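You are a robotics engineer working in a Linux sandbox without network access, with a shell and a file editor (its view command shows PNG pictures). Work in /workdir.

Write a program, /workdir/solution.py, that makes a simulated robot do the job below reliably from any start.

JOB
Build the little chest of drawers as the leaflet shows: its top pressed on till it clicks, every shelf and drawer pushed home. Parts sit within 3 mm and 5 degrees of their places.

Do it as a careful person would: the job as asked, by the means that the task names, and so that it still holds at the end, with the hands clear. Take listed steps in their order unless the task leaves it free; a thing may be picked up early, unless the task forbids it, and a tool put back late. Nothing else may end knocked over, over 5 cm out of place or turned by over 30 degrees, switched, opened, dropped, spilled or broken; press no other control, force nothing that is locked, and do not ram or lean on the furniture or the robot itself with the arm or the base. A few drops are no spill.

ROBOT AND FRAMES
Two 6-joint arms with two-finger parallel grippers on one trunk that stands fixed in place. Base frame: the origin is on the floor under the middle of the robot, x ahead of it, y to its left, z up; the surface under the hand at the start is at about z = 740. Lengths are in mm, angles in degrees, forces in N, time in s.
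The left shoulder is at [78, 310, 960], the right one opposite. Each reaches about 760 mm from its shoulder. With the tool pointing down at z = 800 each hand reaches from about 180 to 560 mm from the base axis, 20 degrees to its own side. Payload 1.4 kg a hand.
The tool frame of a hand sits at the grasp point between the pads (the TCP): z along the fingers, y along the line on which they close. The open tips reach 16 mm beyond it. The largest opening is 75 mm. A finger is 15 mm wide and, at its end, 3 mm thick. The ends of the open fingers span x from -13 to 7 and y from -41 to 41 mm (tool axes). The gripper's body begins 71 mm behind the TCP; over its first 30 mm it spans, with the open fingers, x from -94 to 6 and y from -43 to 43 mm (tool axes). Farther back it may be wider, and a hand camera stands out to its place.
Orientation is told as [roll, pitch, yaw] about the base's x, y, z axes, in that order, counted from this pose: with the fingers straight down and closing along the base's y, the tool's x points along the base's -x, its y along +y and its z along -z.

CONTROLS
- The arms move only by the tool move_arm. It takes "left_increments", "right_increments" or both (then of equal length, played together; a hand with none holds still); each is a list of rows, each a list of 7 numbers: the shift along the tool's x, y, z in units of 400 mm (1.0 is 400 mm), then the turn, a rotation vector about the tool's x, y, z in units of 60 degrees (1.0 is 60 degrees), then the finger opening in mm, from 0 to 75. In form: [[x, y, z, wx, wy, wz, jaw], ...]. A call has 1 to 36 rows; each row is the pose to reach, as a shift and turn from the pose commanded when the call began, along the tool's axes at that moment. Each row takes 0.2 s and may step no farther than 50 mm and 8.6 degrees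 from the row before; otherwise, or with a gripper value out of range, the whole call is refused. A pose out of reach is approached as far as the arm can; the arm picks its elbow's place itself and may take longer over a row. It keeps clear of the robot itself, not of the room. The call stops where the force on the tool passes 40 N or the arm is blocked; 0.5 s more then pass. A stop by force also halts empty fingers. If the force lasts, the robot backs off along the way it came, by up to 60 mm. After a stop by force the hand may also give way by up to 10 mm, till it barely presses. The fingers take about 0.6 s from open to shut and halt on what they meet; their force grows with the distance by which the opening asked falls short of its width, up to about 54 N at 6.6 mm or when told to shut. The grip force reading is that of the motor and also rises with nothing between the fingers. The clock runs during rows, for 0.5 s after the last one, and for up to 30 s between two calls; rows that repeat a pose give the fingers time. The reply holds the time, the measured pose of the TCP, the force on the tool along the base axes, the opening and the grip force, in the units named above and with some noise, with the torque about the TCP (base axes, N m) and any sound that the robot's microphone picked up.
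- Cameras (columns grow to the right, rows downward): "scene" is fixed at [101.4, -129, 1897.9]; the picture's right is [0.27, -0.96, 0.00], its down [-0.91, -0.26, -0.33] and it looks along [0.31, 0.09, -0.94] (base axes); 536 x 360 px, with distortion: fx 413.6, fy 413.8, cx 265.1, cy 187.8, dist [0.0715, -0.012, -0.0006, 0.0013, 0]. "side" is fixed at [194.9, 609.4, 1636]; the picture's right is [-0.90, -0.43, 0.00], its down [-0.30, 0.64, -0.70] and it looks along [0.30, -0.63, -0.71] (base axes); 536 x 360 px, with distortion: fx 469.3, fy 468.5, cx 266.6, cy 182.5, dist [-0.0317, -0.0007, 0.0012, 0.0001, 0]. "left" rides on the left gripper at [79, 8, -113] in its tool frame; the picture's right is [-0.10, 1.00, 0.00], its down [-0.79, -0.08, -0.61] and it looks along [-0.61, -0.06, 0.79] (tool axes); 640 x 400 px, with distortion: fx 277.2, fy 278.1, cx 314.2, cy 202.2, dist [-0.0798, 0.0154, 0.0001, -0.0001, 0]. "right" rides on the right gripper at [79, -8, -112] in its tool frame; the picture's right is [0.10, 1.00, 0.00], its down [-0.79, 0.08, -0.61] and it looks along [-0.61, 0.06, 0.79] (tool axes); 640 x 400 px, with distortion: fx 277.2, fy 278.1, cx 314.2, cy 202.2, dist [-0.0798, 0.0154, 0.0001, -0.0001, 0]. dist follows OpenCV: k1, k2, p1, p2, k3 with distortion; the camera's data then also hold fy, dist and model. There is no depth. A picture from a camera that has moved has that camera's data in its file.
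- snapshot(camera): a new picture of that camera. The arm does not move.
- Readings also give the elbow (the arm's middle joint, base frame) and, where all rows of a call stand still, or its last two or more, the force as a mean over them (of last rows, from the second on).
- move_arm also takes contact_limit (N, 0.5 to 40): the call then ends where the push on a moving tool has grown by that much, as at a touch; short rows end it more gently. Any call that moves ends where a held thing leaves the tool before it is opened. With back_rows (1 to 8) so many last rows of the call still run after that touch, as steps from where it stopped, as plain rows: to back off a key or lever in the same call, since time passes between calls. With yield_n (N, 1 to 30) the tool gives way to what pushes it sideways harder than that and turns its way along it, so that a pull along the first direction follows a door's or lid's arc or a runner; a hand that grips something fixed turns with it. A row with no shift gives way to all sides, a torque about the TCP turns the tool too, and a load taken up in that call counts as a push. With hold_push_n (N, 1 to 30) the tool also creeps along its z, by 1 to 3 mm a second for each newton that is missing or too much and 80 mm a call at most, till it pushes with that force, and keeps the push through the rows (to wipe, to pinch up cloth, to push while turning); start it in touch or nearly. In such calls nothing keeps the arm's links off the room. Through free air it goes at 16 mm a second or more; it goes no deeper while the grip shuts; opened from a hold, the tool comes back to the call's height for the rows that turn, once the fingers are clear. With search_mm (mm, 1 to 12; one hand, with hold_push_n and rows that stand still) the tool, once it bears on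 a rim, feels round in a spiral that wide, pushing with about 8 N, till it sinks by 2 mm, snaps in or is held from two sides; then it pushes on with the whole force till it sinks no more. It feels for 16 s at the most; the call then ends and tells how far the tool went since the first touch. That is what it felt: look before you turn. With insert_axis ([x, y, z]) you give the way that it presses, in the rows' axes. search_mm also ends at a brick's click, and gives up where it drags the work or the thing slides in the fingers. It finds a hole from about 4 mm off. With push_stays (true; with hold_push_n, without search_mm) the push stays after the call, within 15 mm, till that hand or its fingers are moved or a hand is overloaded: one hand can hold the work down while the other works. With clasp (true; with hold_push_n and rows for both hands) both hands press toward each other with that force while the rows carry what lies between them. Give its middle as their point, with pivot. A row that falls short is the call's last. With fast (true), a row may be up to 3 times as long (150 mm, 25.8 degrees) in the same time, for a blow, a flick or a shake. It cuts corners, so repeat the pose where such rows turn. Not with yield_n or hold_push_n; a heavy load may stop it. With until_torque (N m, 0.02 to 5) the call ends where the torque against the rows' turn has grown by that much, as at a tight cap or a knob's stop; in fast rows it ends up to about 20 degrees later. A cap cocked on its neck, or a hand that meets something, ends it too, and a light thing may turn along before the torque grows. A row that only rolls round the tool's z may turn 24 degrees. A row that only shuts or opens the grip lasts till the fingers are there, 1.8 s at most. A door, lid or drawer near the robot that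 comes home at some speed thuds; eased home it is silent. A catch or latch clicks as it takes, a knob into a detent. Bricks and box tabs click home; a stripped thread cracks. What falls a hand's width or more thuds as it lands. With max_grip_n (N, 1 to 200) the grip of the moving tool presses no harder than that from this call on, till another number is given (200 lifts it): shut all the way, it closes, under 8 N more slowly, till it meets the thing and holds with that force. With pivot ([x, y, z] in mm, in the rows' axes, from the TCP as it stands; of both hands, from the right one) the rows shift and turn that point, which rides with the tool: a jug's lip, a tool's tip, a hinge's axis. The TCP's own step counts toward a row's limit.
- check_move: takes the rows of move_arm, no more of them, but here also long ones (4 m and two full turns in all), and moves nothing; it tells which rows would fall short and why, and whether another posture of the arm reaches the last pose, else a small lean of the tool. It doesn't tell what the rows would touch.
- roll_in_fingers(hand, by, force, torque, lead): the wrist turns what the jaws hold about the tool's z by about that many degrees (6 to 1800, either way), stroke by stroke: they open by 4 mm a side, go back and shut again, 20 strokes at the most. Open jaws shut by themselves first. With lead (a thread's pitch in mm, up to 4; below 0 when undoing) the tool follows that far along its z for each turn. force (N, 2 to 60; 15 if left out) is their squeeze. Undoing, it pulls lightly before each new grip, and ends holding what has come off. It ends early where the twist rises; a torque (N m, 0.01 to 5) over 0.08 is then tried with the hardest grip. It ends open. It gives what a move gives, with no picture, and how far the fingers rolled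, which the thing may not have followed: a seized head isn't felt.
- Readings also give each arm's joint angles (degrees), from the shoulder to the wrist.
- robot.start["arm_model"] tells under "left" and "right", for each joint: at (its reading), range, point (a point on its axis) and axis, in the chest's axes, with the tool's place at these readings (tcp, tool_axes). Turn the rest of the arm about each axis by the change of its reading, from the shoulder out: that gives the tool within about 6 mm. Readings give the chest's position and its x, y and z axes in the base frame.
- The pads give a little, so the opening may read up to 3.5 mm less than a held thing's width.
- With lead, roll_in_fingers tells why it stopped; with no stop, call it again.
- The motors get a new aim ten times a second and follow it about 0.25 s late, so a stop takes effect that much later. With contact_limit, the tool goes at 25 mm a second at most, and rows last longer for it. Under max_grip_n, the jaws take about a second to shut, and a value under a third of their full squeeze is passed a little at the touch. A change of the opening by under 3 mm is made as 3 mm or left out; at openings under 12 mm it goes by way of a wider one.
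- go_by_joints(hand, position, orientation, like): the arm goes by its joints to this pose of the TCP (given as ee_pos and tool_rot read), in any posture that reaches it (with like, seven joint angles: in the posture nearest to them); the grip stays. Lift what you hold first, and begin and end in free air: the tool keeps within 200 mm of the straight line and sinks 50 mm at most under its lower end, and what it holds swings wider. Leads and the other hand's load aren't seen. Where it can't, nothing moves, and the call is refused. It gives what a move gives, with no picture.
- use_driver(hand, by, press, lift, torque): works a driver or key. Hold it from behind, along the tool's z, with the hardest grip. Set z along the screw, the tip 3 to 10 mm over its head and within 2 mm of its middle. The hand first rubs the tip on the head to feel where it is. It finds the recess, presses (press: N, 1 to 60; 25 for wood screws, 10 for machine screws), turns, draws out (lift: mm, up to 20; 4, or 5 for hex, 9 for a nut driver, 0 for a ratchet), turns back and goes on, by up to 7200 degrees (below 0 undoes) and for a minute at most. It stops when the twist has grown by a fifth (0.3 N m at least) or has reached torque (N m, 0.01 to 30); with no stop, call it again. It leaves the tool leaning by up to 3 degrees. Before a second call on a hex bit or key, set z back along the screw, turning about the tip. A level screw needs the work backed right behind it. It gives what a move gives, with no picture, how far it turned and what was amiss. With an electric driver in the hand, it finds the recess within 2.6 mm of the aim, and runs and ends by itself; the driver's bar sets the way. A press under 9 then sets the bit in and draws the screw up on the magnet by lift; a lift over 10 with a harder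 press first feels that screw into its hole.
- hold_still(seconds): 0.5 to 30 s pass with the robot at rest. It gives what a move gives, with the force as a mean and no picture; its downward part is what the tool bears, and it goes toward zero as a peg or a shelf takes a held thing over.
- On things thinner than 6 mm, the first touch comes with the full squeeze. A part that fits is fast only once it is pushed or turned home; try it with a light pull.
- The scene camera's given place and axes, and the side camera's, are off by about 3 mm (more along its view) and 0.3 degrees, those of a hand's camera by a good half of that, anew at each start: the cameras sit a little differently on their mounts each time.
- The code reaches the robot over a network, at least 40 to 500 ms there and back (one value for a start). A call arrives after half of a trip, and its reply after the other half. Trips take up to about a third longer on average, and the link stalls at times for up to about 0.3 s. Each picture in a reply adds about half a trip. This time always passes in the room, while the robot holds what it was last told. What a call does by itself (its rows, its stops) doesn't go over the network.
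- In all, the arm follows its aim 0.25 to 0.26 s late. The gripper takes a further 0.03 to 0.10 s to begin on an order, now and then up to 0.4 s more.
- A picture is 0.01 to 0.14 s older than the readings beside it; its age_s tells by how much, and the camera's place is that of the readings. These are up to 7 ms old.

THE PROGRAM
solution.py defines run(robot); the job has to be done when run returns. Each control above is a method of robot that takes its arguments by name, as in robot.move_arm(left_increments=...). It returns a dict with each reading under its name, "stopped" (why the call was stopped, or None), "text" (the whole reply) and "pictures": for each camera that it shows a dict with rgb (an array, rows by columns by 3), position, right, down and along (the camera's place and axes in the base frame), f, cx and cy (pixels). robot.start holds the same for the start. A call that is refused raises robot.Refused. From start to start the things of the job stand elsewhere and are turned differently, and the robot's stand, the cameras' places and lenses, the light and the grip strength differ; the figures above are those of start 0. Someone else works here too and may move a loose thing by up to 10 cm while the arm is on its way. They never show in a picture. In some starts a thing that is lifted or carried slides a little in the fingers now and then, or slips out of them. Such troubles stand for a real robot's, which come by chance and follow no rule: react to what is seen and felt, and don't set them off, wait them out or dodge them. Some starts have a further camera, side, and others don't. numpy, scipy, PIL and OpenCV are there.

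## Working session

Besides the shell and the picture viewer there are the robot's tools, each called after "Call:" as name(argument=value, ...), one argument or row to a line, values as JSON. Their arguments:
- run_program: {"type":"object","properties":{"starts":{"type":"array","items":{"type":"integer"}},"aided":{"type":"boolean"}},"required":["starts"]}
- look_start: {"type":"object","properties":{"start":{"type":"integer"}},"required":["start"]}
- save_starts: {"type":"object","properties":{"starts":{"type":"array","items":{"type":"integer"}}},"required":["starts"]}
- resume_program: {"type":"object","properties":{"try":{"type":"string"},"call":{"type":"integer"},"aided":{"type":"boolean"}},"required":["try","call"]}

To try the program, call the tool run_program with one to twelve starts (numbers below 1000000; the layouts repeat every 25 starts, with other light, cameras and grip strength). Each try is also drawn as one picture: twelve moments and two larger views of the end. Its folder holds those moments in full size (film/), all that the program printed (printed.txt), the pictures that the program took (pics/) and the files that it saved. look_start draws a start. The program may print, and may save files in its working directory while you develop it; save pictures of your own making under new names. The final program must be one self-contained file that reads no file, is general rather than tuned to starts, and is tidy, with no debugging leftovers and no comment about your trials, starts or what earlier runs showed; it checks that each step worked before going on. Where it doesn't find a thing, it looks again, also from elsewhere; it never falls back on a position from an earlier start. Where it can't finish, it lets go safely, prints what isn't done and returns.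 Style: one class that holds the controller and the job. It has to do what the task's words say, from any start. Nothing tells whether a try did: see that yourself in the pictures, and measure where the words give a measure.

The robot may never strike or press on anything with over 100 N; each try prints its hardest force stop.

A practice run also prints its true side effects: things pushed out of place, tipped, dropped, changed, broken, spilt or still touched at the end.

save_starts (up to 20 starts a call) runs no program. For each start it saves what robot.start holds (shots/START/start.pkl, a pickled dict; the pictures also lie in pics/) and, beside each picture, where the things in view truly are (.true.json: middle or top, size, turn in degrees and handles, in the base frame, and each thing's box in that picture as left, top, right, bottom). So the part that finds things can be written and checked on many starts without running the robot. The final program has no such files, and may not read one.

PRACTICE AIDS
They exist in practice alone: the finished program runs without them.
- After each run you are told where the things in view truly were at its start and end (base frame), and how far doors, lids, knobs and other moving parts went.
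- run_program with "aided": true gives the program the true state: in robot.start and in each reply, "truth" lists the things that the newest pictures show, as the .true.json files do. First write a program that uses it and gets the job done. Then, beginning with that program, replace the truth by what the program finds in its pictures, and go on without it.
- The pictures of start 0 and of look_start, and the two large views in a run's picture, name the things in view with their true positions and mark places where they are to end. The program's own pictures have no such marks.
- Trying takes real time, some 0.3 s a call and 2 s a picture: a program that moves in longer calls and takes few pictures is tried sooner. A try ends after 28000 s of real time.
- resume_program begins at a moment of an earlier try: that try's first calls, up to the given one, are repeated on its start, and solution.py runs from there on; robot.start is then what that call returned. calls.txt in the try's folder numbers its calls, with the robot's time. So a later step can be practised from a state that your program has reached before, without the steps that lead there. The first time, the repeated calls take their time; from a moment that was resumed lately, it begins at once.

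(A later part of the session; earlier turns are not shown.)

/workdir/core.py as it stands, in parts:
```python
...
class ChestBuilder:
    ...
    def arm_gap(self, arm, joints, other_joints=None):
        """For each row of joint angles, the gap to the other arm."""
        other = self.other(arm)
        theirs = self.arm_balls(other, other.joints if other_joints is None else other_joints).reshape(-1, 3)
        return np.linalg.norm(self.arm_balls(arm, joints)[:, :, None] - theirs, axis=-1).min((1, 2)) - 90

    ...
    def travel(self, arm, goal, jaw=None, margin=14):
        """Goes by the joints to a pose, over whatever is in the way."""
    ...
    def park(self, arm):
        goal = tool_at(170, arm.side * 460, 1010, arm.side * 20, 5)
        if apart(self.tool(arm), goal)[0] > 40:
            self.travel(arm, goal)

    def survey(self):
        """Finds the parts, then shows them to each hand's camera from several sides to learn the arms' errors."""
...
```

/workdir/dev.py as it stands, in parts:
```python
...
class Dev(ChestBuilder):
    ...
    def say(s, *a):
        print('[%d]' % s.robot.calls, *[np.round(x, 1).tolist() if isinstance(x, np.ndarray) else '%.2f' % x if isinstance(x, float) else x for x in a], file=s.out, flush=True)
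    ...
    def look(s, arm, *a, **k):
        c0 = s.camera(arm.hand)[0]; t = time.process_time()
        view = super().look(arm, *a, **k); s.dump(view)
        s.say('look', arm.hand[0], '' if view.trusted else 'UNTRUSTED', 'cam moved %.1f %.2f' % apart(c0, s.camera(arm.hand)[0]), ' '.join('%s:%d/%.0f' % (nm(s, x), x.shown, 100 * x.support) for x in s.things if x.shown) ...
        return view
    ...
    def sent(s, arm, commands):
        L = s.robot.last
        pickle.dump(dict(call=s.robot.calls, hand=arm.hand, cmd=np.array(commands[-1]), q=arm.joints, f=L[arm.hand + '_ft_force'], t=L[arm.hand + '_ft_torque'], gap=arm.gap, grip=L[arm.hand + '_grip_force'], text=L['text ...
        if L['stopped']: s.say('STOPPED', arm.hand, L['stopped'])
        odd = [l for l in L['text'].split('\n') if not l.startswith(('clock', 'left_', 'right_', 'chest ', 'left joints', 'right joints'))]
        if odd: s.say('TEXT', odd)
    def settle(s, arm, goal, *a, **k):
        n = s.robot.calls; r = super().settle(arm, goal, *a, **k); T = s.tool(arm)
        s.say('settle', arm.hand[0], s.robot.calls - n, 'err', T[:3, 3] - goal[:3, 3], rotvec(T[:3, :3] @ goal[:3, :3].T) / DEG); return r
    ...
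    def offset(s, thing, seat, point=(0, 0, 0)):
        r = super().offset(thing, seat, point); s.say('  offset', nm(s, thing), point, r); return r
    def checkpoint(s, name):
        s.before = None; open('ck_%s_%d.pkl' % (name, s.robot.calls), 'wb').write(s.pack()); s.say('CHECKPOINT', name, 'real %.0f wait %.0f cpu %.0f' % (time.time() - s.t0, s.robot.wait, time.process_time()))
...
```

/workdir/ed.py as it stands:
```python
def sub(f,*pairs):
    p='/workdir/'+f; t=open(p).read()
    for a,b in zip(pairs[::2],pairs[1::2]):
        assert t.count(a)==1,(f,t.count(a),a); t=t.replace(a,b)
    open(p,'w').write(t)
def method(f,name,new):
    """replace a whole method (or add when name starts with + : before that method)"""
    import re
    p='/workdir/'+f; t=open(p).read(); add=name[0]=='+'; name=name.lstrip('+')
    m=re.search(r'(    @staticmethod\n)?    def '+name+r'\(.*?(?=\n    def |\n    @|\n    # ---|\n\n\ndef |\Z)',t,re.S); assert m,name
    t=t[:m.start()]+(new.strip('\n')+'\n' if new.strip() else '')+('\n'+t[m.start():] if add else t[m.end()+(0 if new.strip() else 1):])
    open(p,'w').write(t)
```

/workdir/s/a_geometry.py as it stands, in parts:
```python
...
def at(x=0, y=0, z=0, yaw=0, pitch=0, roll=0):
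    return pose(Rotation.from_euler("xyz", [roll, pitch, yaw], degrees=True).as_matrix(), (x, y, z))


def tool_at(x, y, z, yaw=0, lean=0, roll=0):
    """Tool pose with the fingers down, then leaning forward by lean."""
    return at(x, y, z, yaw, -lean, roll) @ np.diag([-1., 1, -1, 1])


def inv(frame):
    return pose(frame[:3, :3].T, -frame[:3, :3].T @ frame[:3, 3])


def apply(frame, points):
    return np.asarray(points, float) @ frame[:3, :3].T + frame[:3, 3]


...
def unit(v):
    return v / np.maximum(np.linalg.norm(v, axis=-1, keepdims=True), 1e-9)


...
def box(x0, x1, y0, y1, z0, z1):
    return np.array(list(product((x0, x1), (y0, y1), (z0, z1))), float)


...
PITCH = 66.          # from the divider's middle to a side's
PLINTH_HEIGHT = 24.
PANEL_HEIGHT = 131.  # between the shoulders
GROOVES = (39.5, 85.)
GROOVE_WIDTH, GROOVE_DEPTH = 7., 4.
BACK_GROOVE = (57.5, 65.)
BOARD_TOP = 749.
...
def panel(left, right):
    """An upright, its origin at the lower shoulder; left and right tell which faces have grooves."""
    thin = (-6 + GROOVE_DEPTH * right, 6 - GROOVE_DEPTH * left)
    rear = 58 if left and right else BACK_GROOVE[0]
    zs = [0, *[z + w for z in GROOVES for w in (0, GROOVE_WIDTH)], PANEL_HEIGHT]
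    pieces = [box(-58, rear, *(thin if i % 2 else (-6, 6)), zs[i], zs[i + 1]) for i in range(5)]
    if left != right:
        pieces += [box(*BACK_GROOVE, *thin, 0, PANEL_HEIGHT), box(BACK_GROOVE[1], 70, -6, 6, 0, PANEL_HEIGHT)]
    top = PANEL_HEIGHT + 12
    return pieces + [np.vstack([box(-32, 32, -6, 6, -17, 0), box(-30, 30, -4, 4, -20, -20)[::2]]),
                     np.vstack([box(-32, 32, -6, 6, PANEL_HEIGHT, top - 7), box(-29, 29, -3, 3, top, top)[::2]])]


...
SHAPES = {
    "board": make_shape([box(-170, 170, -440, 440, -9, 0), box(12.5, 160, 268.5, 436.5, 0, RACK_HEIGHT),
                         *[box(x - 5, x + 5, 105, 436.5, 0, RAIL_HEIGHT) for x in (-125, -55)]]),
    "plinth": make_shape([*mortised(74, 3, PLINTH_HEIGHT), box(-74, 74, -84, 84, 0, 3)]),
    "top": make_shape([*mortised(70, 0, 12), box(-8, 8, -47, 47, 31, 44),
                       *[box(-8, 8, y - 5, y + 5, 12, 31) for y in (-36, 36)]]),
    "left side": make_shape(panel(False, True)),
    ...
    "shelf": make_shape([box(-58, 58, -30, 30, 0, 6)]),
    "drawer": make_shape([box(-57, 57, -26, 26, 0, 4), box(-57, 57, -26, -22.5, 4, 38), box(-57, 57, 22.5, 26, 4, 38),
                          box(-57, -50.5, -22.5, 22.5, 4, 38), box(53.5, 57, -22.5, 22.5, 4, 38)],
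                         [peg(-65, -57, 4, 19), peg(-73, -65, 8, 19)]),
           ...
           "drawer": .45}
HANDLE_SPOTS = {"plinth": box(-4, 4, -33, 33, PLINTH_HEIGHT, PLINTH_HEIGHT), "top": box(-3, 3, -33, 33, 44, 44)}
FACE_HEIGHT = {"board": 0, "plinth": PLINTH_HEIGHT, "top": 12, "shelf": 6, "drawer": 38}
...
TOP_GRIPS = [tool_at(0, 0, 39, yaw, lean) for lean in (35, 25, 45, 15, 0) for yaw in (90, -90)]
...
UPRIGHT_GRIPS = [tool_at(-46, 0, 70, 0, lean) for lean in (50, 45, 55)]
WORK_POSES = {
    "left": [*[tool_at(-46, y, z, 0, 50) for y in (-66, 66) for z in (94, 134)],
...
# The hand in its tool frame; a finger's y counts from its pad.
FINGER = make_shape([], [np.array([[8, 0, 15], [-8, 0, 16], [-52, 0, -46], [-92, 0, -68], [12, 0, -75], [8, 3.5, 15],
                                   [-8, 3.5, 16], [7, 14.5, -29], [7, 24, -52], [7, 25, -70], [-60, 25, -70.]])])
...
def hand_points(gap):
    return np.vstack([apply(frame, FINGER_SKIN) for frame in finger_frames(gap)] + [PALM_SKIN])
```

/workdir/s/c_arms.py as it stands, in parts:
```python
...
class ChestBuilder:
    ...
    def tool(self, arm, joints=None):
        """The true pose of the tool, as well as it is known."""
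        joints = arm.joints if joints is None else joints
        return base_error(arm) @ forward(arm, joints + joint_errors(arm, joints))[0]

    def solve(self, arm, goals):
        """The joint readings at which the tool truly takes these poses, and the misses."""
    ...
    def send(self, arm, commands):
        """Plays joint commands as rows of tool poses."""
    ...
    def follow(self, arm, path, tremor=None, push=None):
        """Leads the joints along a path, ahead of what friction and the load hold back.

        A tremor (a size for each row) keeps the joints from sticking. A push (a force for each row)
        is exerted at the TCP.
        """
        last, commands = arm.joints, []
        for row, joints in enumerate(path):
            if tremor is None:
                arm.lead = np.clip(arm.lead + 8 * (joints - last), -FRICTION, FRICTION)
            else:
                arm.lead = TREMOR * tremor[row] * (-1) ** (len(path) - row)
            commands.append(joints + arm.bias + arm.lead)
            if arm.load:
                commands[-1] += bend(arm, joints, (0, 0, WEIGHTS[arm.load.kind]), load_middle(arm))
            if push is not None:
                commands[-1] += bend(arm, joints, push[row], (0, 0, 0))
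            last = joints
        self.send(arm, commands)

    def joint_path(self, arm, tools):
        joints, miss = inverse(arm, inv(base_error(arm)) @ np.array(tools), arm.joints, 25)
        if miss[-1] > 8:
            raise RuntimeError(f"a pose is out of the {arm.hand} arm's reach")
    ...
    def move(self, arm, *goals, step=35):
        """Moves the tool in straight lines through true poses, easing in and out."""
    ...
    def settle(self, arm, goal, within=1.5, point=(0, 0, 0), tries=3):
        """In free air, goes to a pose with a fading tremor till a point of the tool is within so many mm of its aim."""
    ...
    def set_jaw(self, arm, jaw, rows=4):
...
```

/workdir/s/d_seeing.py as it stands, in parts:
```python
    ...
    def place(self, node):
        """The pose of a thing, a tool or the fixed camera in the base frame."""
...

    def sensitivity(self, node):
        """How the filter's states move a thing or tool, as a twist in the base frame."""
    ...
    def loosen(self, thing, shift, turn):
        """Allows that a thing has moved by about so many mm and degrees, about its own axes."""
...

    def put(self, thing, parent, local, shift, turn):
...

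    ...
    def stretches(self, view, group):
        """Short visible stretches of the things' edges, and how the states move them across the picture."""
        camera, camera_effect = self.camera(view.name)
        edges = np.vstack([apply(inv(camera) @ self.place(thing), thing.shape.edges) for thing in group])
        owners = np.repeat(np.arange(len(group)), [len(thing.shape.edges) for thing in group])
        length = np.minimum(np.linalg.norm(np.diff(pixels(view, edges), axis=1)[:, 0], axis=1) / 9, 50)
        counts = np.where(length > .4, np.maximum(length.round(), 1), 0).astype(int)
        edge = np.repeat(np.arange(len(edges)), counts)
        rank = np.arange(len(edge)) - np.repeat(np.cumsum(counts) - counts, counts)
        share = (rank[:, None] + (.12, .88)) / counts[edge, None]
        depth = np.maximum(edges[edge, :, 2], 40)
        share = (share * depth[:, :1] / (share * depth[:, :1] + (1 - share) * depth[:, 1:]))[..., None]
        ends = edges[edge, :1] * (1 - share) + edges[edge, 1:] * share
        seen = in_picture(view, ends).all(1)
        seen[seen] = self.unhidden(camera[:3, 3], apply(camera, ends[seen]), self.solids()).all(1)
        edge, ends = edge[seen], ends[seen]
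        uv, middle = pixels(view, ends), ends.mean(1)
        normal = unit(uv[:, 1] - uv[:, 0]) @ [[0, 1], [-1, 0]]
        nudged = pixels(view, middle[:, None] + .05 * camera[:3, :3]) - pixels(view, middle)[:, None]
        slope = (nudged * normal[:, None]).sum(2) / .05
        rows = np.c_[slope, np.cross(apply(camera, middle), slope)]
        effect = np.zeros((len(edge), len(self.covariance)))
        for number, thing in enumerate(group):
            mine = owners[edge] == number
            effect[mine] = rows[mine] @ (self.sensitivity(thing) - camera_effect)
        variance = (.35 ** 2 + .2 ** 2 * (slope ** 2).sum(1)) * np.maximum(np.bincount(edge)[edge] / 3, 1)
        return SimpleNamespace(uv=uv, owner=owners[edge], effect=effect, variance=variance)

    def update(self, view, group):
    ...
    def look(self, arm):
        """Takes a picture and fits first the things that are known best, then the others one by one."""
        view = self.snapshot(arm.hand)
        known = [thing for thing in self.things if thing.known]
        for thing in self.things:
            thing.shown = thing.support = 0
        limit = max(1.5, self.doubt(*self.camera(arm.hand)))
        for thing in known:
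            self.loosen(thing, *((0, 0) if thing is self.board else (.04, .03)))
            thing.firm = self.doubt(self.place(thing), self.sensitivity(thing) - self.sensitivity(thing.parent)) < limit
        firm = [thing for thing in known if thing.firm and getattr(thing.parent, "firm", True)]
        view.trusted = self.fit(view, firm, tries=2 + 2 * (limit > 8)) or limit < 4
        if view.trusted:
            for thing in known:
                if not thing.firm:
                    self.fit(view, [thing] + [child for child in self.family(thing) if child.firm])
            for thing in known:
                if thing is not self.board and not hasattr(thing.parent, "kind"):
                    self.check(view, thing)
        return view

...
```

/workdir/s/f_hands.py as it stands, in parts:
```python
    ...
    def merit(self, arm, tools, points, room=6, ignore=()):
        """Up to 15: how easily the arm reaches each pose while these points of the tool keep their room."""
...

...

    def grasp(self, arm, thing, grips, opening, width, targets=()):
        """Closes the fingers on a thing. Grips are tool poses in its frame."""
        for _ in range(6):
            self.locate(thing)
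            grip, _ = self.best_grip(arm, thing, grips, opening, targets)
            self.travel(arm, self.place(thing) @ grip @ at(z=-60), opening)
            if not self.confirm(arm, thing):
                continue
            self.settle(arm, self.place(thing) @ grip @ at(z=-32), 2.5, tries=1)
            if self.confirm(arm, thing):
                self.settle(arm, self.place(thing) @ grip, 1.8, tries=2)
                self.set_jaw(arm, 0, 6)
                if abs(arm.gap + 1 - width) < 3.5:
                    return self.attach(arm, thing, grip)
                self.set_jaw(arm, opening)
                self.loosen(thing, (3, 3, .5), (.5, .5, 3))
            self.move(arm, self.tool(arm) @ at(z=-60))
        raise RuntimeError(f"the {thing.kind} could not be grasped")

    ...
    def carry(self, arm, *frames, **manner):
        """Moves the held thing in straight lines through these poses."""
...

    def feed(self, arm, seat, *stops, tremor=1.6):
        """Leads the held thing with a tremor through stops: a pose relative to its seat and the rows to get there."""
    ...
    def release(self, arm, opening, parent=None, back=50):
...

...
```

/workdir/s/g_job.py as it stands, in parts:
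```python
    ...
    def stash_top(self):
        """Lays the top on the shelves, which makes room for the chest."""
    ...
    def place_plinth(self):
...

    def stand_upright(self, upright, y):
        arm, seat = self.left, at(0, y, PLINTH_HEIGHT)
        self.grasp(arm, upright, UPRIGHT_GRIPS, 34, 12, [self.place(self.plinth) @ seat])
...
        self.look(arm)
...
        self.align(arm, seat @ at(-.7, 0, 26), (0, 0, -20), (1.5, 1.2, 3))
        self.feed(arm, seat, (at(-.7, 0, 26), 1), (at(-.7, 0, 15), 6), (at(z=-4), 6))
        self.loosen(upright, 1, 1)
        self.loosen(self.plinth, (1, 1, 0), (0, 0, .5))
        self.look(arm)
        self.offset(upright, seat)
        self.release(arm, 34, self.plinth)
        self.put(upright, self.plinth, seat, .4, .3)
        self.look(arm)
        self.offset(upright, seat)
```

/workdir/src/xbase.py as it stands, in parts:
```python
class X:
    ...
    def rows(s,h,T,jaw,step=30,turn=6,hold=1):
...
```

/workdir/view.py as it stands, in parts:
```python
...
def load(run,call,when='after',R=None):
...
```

```bash
cd /workdir && python - <<'E'
from ed import *
sub('s/a_geometry.py','PANEL_HEIGHT = 131.','PANEL_HEIGHT = 130.6','GROOVES = (39.5, 85.)','GROOVES = (39.2, 84.7)','GROOVE_WIDTH, GROOVE_DEPTH = 7., 4.','GROOVE_WIDTH, GROOVE_DEPTH = 7.2, 3.8',
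'BACK_GROOVE = (57.5, 65.)','BACK_GROOVE = (58., 65.2)','box(12.5, 160, 268.5, 436.5','box(12.3, 160, 271.5, 436.5',
'''    thin = (-6 + GROOVE_DEPTH * right, 6 - GROOVE_DEPTH * left)
    rear = 58 if left and right else BACK_GROOVE[0]
''','''    thick = (-5.75, 5.75)  # as the rounded edges look
    thin = (thick[0] + GROOVE_DEPTH * right, thick[1] - GROOVE_DEPTH * left)
''','box(-58, rear, *(thin if i % 2 else (-6, 6))','box(-57.8, BACK_GROOVE[0], *(thin if i % 2 else thick)','box(BACK_GROOVE[1], 70, -6, 6, 0','box(BACK_GROOVE[1], 69.8, *thick, 0',
'box(-32, 32, -6, 6, -17, 0)','box(-32, 32, *thick, -17, 0)','box(-32, 32, -6, 6, PANEL_HEIGHT, top - 7)','box(-32, 32, *thick, PANEL_HEIGHT, top - 6.5)','top = PANEL_HEIGHT + 12','top = PANEL_HEIGHT + 12.8',
'box(-8, 8, -47, 47, 31, 44)','box(-7.8, 7.8, -47, 47, 31.5, 43.4)','box(-8, 8, y - 5, y + 5, 12, 31)','box(-7, 7, y - 5, y + 5, 12, 31.5)','box(-3, 3, -33, 33, 44, 44)','box(-3, 3, -33, 33, 43.4, 43.4)',
'''box(-57, 57, -26, 26, 0, 4), box(-57, 57, -26, -22.5, 4, 38), box(-57, 57, 22.5, 26, 4, 38),
                          box(-57, -50.5, -22.5, 22.5, 4, 38), box(53.5, 57, -22.5, 22.5, 4, 38)],''','''box(-57.3, 57.3, -26, 26, 0, 4), *[box(-57.3, 57.3, *y, 4, 38) for y in ((-26, -22.5), (22.5, 26))],
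                          box(-57.3, -50.3, -22.5, 22.5, 4, 38), box(53.2, 57.3, -22.5, 22.5, 4, 38)],''',
'''WORK_POSES =''','''BACK_GRIPS = [tool_at(0, -52, 65, 90, lean) for lean in (55, 50, 60)]
BACK_SECOND_GRIPS = [tool_at(0, 35, 122, -90, lean) for lean in (55, 50, 60)]
WORK_POSES =''','''FINGER = make_shape''','''EYE, GAZE = np.array([79, 0, -113]), np.array([-.31, 0, .95])  # the camera and its freest line of sight
FINGER = make_shape''')
sub('s/c_arms.py','''        self.send(arm, commands)

''','''        self.send(arm, commands)
        if tremor is not None and max(tremor) > 0:
            arm.backlash = np.zeros(6)

''')
sub('s/d_seeing.py','''            effect[mine] = rows[mine] @ (self.sensitivity(thing) - camera_effect)
        variance = (.35 ** 2 + .2 ** 2 * (slope ** 2).sum(1)) * np.maximum(np.bincount(edge)[edge] / 3, 1)
''','''            effect[mine] = rows[mine] @ (self.sensitivity(thing) - camera_effect)
            if getattr(thing.parent, "hand", None) == view.name:
                variance[mine] *= 3  # the same view again and again
''','''        effect = np.zeros((len(edge), len(self.covariance)))
''','''        effect = np.zeros((len(edge), len(self.covariance)))
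        variance = (.35 ** 2 + .2 ** 2 * (slope ** 2).sum(1)) * np.maximum(np.bincount(edge)[edge] / 3, 1)
''','''            self.loosen(thing, *((0, 0) if thing is self.board else (.04, .03)))
''','''            if thing is not self.board:
                self.loosen(thing, *((.15, .2) if hasattr(thing.parent, "hand") else (.04, .03)))
''')
method('s/f_hands.py','align','''
    def watch(self, arm, point, yaws):
        """Points a hand's camera at a point of the chest, from the first of these sides that suits."""
        frame = self.place(self.plinth) @ at(*point)
        views = np.array([frame @ tool_at(0, 0, 0, yaw, lean) @ at(*-(EYE + distance * GAZE))
                          for yaw in yaws for lean in (42, 32, 22) for distance in (290, 350)])
        merits = np.minimum(self.merit(arm, views, hand_points(75), 30), self.arm_gap(arm, self.solve(arm, views)[0]) / 2)
        if merits.max() > 2:
            self.travel(arm, views[np.minimum(merits, 8).argmax()], 75)
            self.look(arm)

    def align(self, arm, seat, tip, within, watcher=None):
        """Brings the tip of the held thing to its place at a seat, going by the cameras."""
        for attempt in range(6):
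            self.settle(arm, self.place(self.plinth) @ seat @ inv(arm.load.local), np.min(within),
                        apply(arm.load.local, tip), 2 if attempt else 1)
            self.look(arm)
            if watcher:
                self.look(watcher)
            if np.linalg.norm(self.offset(arm.load, seat, tip) / within) < 1:
                break

    def insert(self, arm, seat, stops, tip, within, watcher=None, slack=2.5):
        """Lines the held thing up at the first stop and feeds it on, till it gets near the last stop."""
        thing = arm.load
        way = unit(stops[-1][0][:3, 3] - stops[0][0][:3, 3])
        for attempt in range(5):
            aim = seat @ at(*np.cross(way, self.random.normal(0, .7 * (attempt > 0), 3)))
            self.align(arm, aim @ stops[0][0], tip, within, watcher)
            self.feed(arm, aim, *stops)
            self.loosen(thing, .7, 1)
            self.loosen(self.plinth, (.7, .7, 0), (0, 0, .4))
            for camera in (arm, watcher)[:1 + bool(watcher)]:
                self.look(camera)
            if -self.offset(thing, seat @ stops[-1][0], tip) @ way < slack:
                return
            self.carry(arm, self.place(self.plinth) @ seat @ stops[0][0] @ at(*-4 * way), step=10)
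        raise RuntimeError(f"the {thing.kind} does not go in")

    def press(self, arm, force):
        """Builds up a force at the TCP where the hand stands, and eases it off again."""
        shares = np.r_[np.linspace(0, 1, int(np.linalg.norm(force) / 3) + 3), 1, 1]
        self.follow(arm, [arm.joints] * len(shares), np.ones(len(shares)), np.outer(shares, force))
        self.follow(arm, [arm.joints] * len(shares), np.zeros(len(shares)), np.outer(shares[::-1], force))
''')
sub('s/f_hands.py','''    def grasp(self, arm, thing, grips, opening, width, targets=()):''','''    def grasp(self, arm, thing, grips, opening, width, targets=()):''')
method('s/g_job.py','stand_upright','''
    def stand_upright(self, upright, y):
        arm, seat = self.left, at(0, y, PLINTH_HEIGHT)
        self.grasp(arm, upright, UPRIGHT_GRIPS, 34, 12, [self.place(self.plinth) @ seat])
        self.carry(arm, at(z=45) @ self.place(upright), step=12)
        self.travel(arm, self.place(self.plinth) @ at(z=45) @ seat @ inv(upright.local))
        self.look(arm)
        self.watch(self.right, (0, y, 120), (90, 75, 60, 105))
        self.insert(arm, seat, [(at(z=27), 1), (at(z=15), 6), (at(z=-4), 6)], (0, 0, -20), (1.5, 1.5, 3), self.right, 12)
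        self.release(arm, 34, self.plinth)
        self.put(upright, self.plinth, seat, .4, .3)
        self.look(arm)

    def fit_back(self):
        back, seat = self.back, at(np.mean(BACK_GROOVE), 0, PLINTH_HEIGHT, 180)
        self.grasp(self.left, back, BACK_GRIPS, 30, 6)
        self.carry(self.left, at(z=45) @ self.place(back), step=12)
        self.travel(self.left, at(330, 0, 870, 180) @ inv(back.local))
        self.look(self.left)
        self.grasp(self.right, back, BACK_SECOND_GRIPS, 40, 6, [self.place(self.plinth) @ at(z=140) @ seat])
        self.left.load = None
        self.set_jaw(self.left, 40)
        self.move(self.left, self.tool(self.left) @ at(z=-70))
        self.look(self.left)
        self.checkpoint('hand')
        self.enter_back()

    def enter_back(self):
        back, seat = self.back, at(np.mean(BACK_GROOVE), 0, PLINTH_HEIGHT, 180)
        self.park(self.left)
        self.travel(self.right, self.place(self.plinth) @ at(z=160) @ seat @ inv(back.local))
        self.look(self.right)
        self.watch(self.left, (61, 0, 160), (0, -15, 15, -30))
        self.insert(self.right, seat, [(at(z=137), 1), (at(z=122), 12), (at(z=16), 16)], (0, 0, 0), (1, 1, 3), self.left, 40)
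        self.release(self.right, 22, self.plinth)
        self.put(back, self.plinth, seat, (.5, .5, 3), .4)
        self.look(self.left)

    def fit_top(self):
        arm, top, seat = self.right, self.top, at(z=PLINTH_HEIGHT + PANEL_HEIGHT)
        self.park(self.left)
        self.grasp(arm, top, TOP_GRIPS, 40, 16, [self.place(self.plinth) @ at(z=25) @ seat])
        self.carry(arm, at(z=40) @ self.place(top))
        self.travel(arm, self.place(self.plinth) @ at(z=40) @ seat @ inv(top.local))
        self.look(arm)
        self.watch(self.left, (0, 0, 150), (0, -15, 15, -30))
        self.insert(arm, seat, [(at(z=20), 1), (at(z=8), 6), (at(z=-3), 5)], (0, 0, 0), (1.5, 1.5, 3), self.left, 11)
        self.checkpoint('topon')
        for force in (8, 14, 20, 26, 32):
            self.press(arm, (0, 0, -force))
            self.loosen(top, .7, 1)
            self.look(self.left)
            self.offset(top, seat)
        self.release(arm, 40, self.plinth)
        self.look(self.left)
        self.offset(top, seat)
''')
sub('dev.py','''        if odd: s.say('TEXT', odd)
''','''        if odd: s.say('TEXT', odd)
        if np.linalg.norm(L[arm.hand + '_ft_force']) > 20: s.say('FORCE', np.array(L[arm.hand + '_ft_force']))
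''')
E
cat > x.py <<'E'
def script(b):
    b.survey(); b.checkpoint('survey')
    b.stash_top(); b.checkpoint('stash')
    b.place_plinth(); b.checkpoint('plinth')
    b.park(b.right)
    for u,y in zip(b.uprights,(-PITCH,0,PITCH)):
        b.stand_upright(u,y); b.checkpoint('up')
    b.fit_back(); b.checkpoint('back')
    b.fit_top(); b.checkpoint('top')
E
./build.sh dev.py x.py; python -c "import solution"
```

```text
(no output)
```

Call:
run_program(
  starts=[0,5],
  aided=true,
)

```text
start 0: the program ran to its end; ended at 523 s after 291 calls; force stops 0; side effects: chest top is still touched; picture: runs/015_start0/film.png
truly, at the start (base frame, mm): chest side middle [556.0, 228.0, 833.0], turned -90.0 degrees; chest divider middle [550.0, 184.0, 833.0], turned -90.0 degrees; chest side middle [556.0, 140.0, 833.0], turned -90.0 degrees; chest back panel middle [550.0, 267.0, 820.0], turned 0.0 degrees; chest shelf middle [375.0, 250.0, 761.0], turned -90.0 degrees; chest shelf middle [375.0, 164.0, 761.0], turned -90.0 degrees; chest shelf middle [375.0, 78.0, 761.0], turned -90.0 degrees; chest shelf middle [375.0, -8.0, 761.0], turned -90.0 degrees; blue screw drawer middle [439.0, -551.0, 768.0], turned 160.0 degrees; blue screw drawer middle [542.0, -310.0, 768.0], turned -90.0 degrees; yellow screw drawer middle [381.0, -281.0, 768.0], turned -16.0 degrees; yellow screw drawer middle [552.0, -557.0, 768.0], turned -156.0 degrees; red screw drawer middle [543.0, -395.0, 768.0], turned -90.0 degrees; red screw drawer middle [383.0, -395.0, 768.0], turned -90.0 degrees; chest top middle [545.0, 27.0, 771.0], turned 0.0 degrees; hinge box middle [360.0, -785.0, 748.0], turned -6.0 degrees
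truly, at the end (base frame, mm): chest side middle [602.0, -42.0, 835.0], turned -136.0 degrees; chest divider middle [550.0, -83.0, 835.0], turned -136.0 degrees; chest side middle [507.0, -133.0, 835.0], turned -136.0 degrees; chest back panel middle [634.0, -178.0, 796.0], turned -142.0 degrees; chest shelf middle [375.0, 250.0, 761.0], turned -90.0 degrees; chest shelf middle [375.0, 164.0, 761.0], turned -90.0 degrees; chest shelf middle [375.0, 78.0, 761.0], turned -90.0 degrees; chest shelf middle [375.0, -8.0, 761.0], turned -90.0 degrees; blue screw drawer middle [439.0, -551.0, 768.0], turned 160.0 degrees; blue screw drawer middle [543.0, -310.0, 768.0], turned -90.0 degrees; yellow screw drawer middle [381.0, -281.0, 768.0], turned -16.0 degrees; yellow screw drawer middle [552.0, -557.0, 768.0], turned -156.0 degrees; red screw drawer middle [543.0, -395.0, 768.0], turned -90.0 degrees; red screw drawer middle [383.0, -395.0, 768.0], turned -90.0 degrees; chest top middle [550.0, -83.0, 926.0], turned 44.0 degrees; chest plinth middle [550.0, -83.0, 761.0], turned -136.0 degrees
^^^^^^^^^^^^
  File "solution.py", line 1214, in press
    self.follow(arm, [arm.joints] * len(shares), np.ones(len(shares)), np.outer(shares, force))
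    ~~~~~~~~~~~^^^^^^^^^^^^^^^^^^^^^^^^^^^^^^^^^^^^^^^^^^^^^^^^^^^^^^^^^^^^^^^^^^^^^^^^^^^^^^^^
  File "solution.py", line 589, in follow
    self.send(arm, commands)
    ~~~~~~~~~^^^^^^^^^^^^^^^
  File "solution.py", line 1373, in send
    try: super().send(arm, commands)
         ~~~~~~~~~~~~^^^^^^^^^^^^^^^
  File "solution.py", line 549, in send
    raise RuntimeError(f"the {arm.hand} arm was stopped")
RuntimeError: the right arm was stopped

start 5: the program ran to its end; ended at 468 s after 249 calls; force stops 0; side effects: chest top is still touched; picture: runs/015_start5/film.png
truly, at the start (base frame, mm): chest side middle [556.0, 278.0, 833.0], turned -90.0 degrees; chest divider middle [550.0, 234.0, 833.0], turned -90.0 degrees; chest side middle [556.0, 190.0, 833.0], turned -90.0 degrees; chest back panel middle [550.0, 317.0, 820.0], turned 0.0 degrees; chest shelf middle [375.0, 300.0, 761.0], turned -90.0 degrees; chest shelf middle [375.0, 214.0, 761.0], turned -90.0 degrees; chest shelf middle [375.0, 128.0, 761.0], turned -90.0 degrees; chest shelf middle [375.0, 42.0, 761.0], turned -90.0 degrees; blue screw drawer middle [343.0, -469.0, 768.0], turned -49.0 degrees; blue screw drawer middle [453.0, -264.0, 768.0], turned 86.0 degrees; yellow screw drawer middle [388.0, -147.0, 768.0], turned 149.0 degrees; yellow screw drawer middle [534.0, -492.0, 768.0], turned 152.0 degrees; red screw drawer middle [543.0, -345.0, 768.0], turned -90.0 degrees; red screw drawer middle [383.0, -345.0, 768.0], turned -90.0 degrees; chest top middle [545.0, 77.0, 771.0], turned 0.0 degrees; chest parts board middle [465.0, -100.0, 755.0], turned -90.0 degrees
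truly, at the end (base frame, mm): chest side middle [595.0, -35.0, 835.0], turned -139.0 degrees; chest divider middle [542.0, -74.0, 835.0], turned -139.0 degrees; chest side middle [495.0, -121.0, 835.0], turned -139.0 degrees; chest back panel middle [599.0, -127.0, 813.0], turned -149.0 degrees; chest shelf middle [375.0, 300.0, 761.0], turned -90.0 degrees; chest shelf middle [375.0, 214.0, 761.0], turned -90.0 degrees; chest shelf middle [375.0, 128.0, 761.0], turned -90.0 degrees; chest shelf middle [375.0, 42.0, 761.0], turned -90.0 degrees; blue screw drawer middle [343.0, -469.0, 768.0], turned -49.0 degrees; blue screw drawer middle [454.0, -264.0, 768.0], turned 86.0 degrees; yellow screw drawer middle [388.0, -147.0, 768.0], turned 149.0 degrees; yellow screw drawer middle [535.0, -492.0, 768.0], turned 152.0 degrees; red screw drawer middle [543.0, -345.0, 768.0], turned -90.0 degrees; red screw drawer middle [383.0, -345.0, 768.0], turned -90.0 degrees; chest top middle [542.0, -74.0, 926.0], turned 41.0 degrees; chest plinth middle [542.0, -74.0, 761.0], turned -139.0 degrees
^^^^^^^^^^^^
  File "solution.py", line 1214, in press
    self.follow(arm, [arm.joints] * len(shares), np.ones(len(shares)), np.outer(shares, force))
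    ~~~~~~~~~~~^^^^^^^^^^^^^^^^^^^^^^^^^^^^^^^^^^^^^^^^^^^^^^^^^^^^^^^^^^^^^^^^^^^^^^^^^^^^^^^^
  File "solution.py", line 589, in follow
    self.send(arm, commands)
    ~~~~~~~~~^^^^^^^^^^^^^^^
  File "solution.py", line 1373, in send
    try: super().send(arm, commands)
         ~~~~~~~~~~~~^^^^^^^^^^^^^^^
  File "solution.py", line 549, in send
    raise RuntimeError(f"the {arm.hand} arm was stopped")
RuntimeError: the right arm was stopped
```

```bash
cd /workdir && ls && wc -l s/*.py
```

```text
build.sh
cmp.py
core.py
dev.py
ed.py
fitall.py
fitarm.py
fiterr.py
fitgeo.py
fitk.py
geo.py
lg.sh
mont.py
off.py
pics
reach.py
runs
s
shots
solution.py
src
start0
t1.py
t_edges.py
t_scene.py
t_site.py
tmp
tools_truth.py
view.py
x.py
  273 s/a_geometry.py
  104 s/b_pictures.py
  248 s/c_arms.py
  346 s/d_seeing.py
  100 s/e_paths.py
  144 s/f_hands.py
   96 s/g_job.py
 1311 total
```

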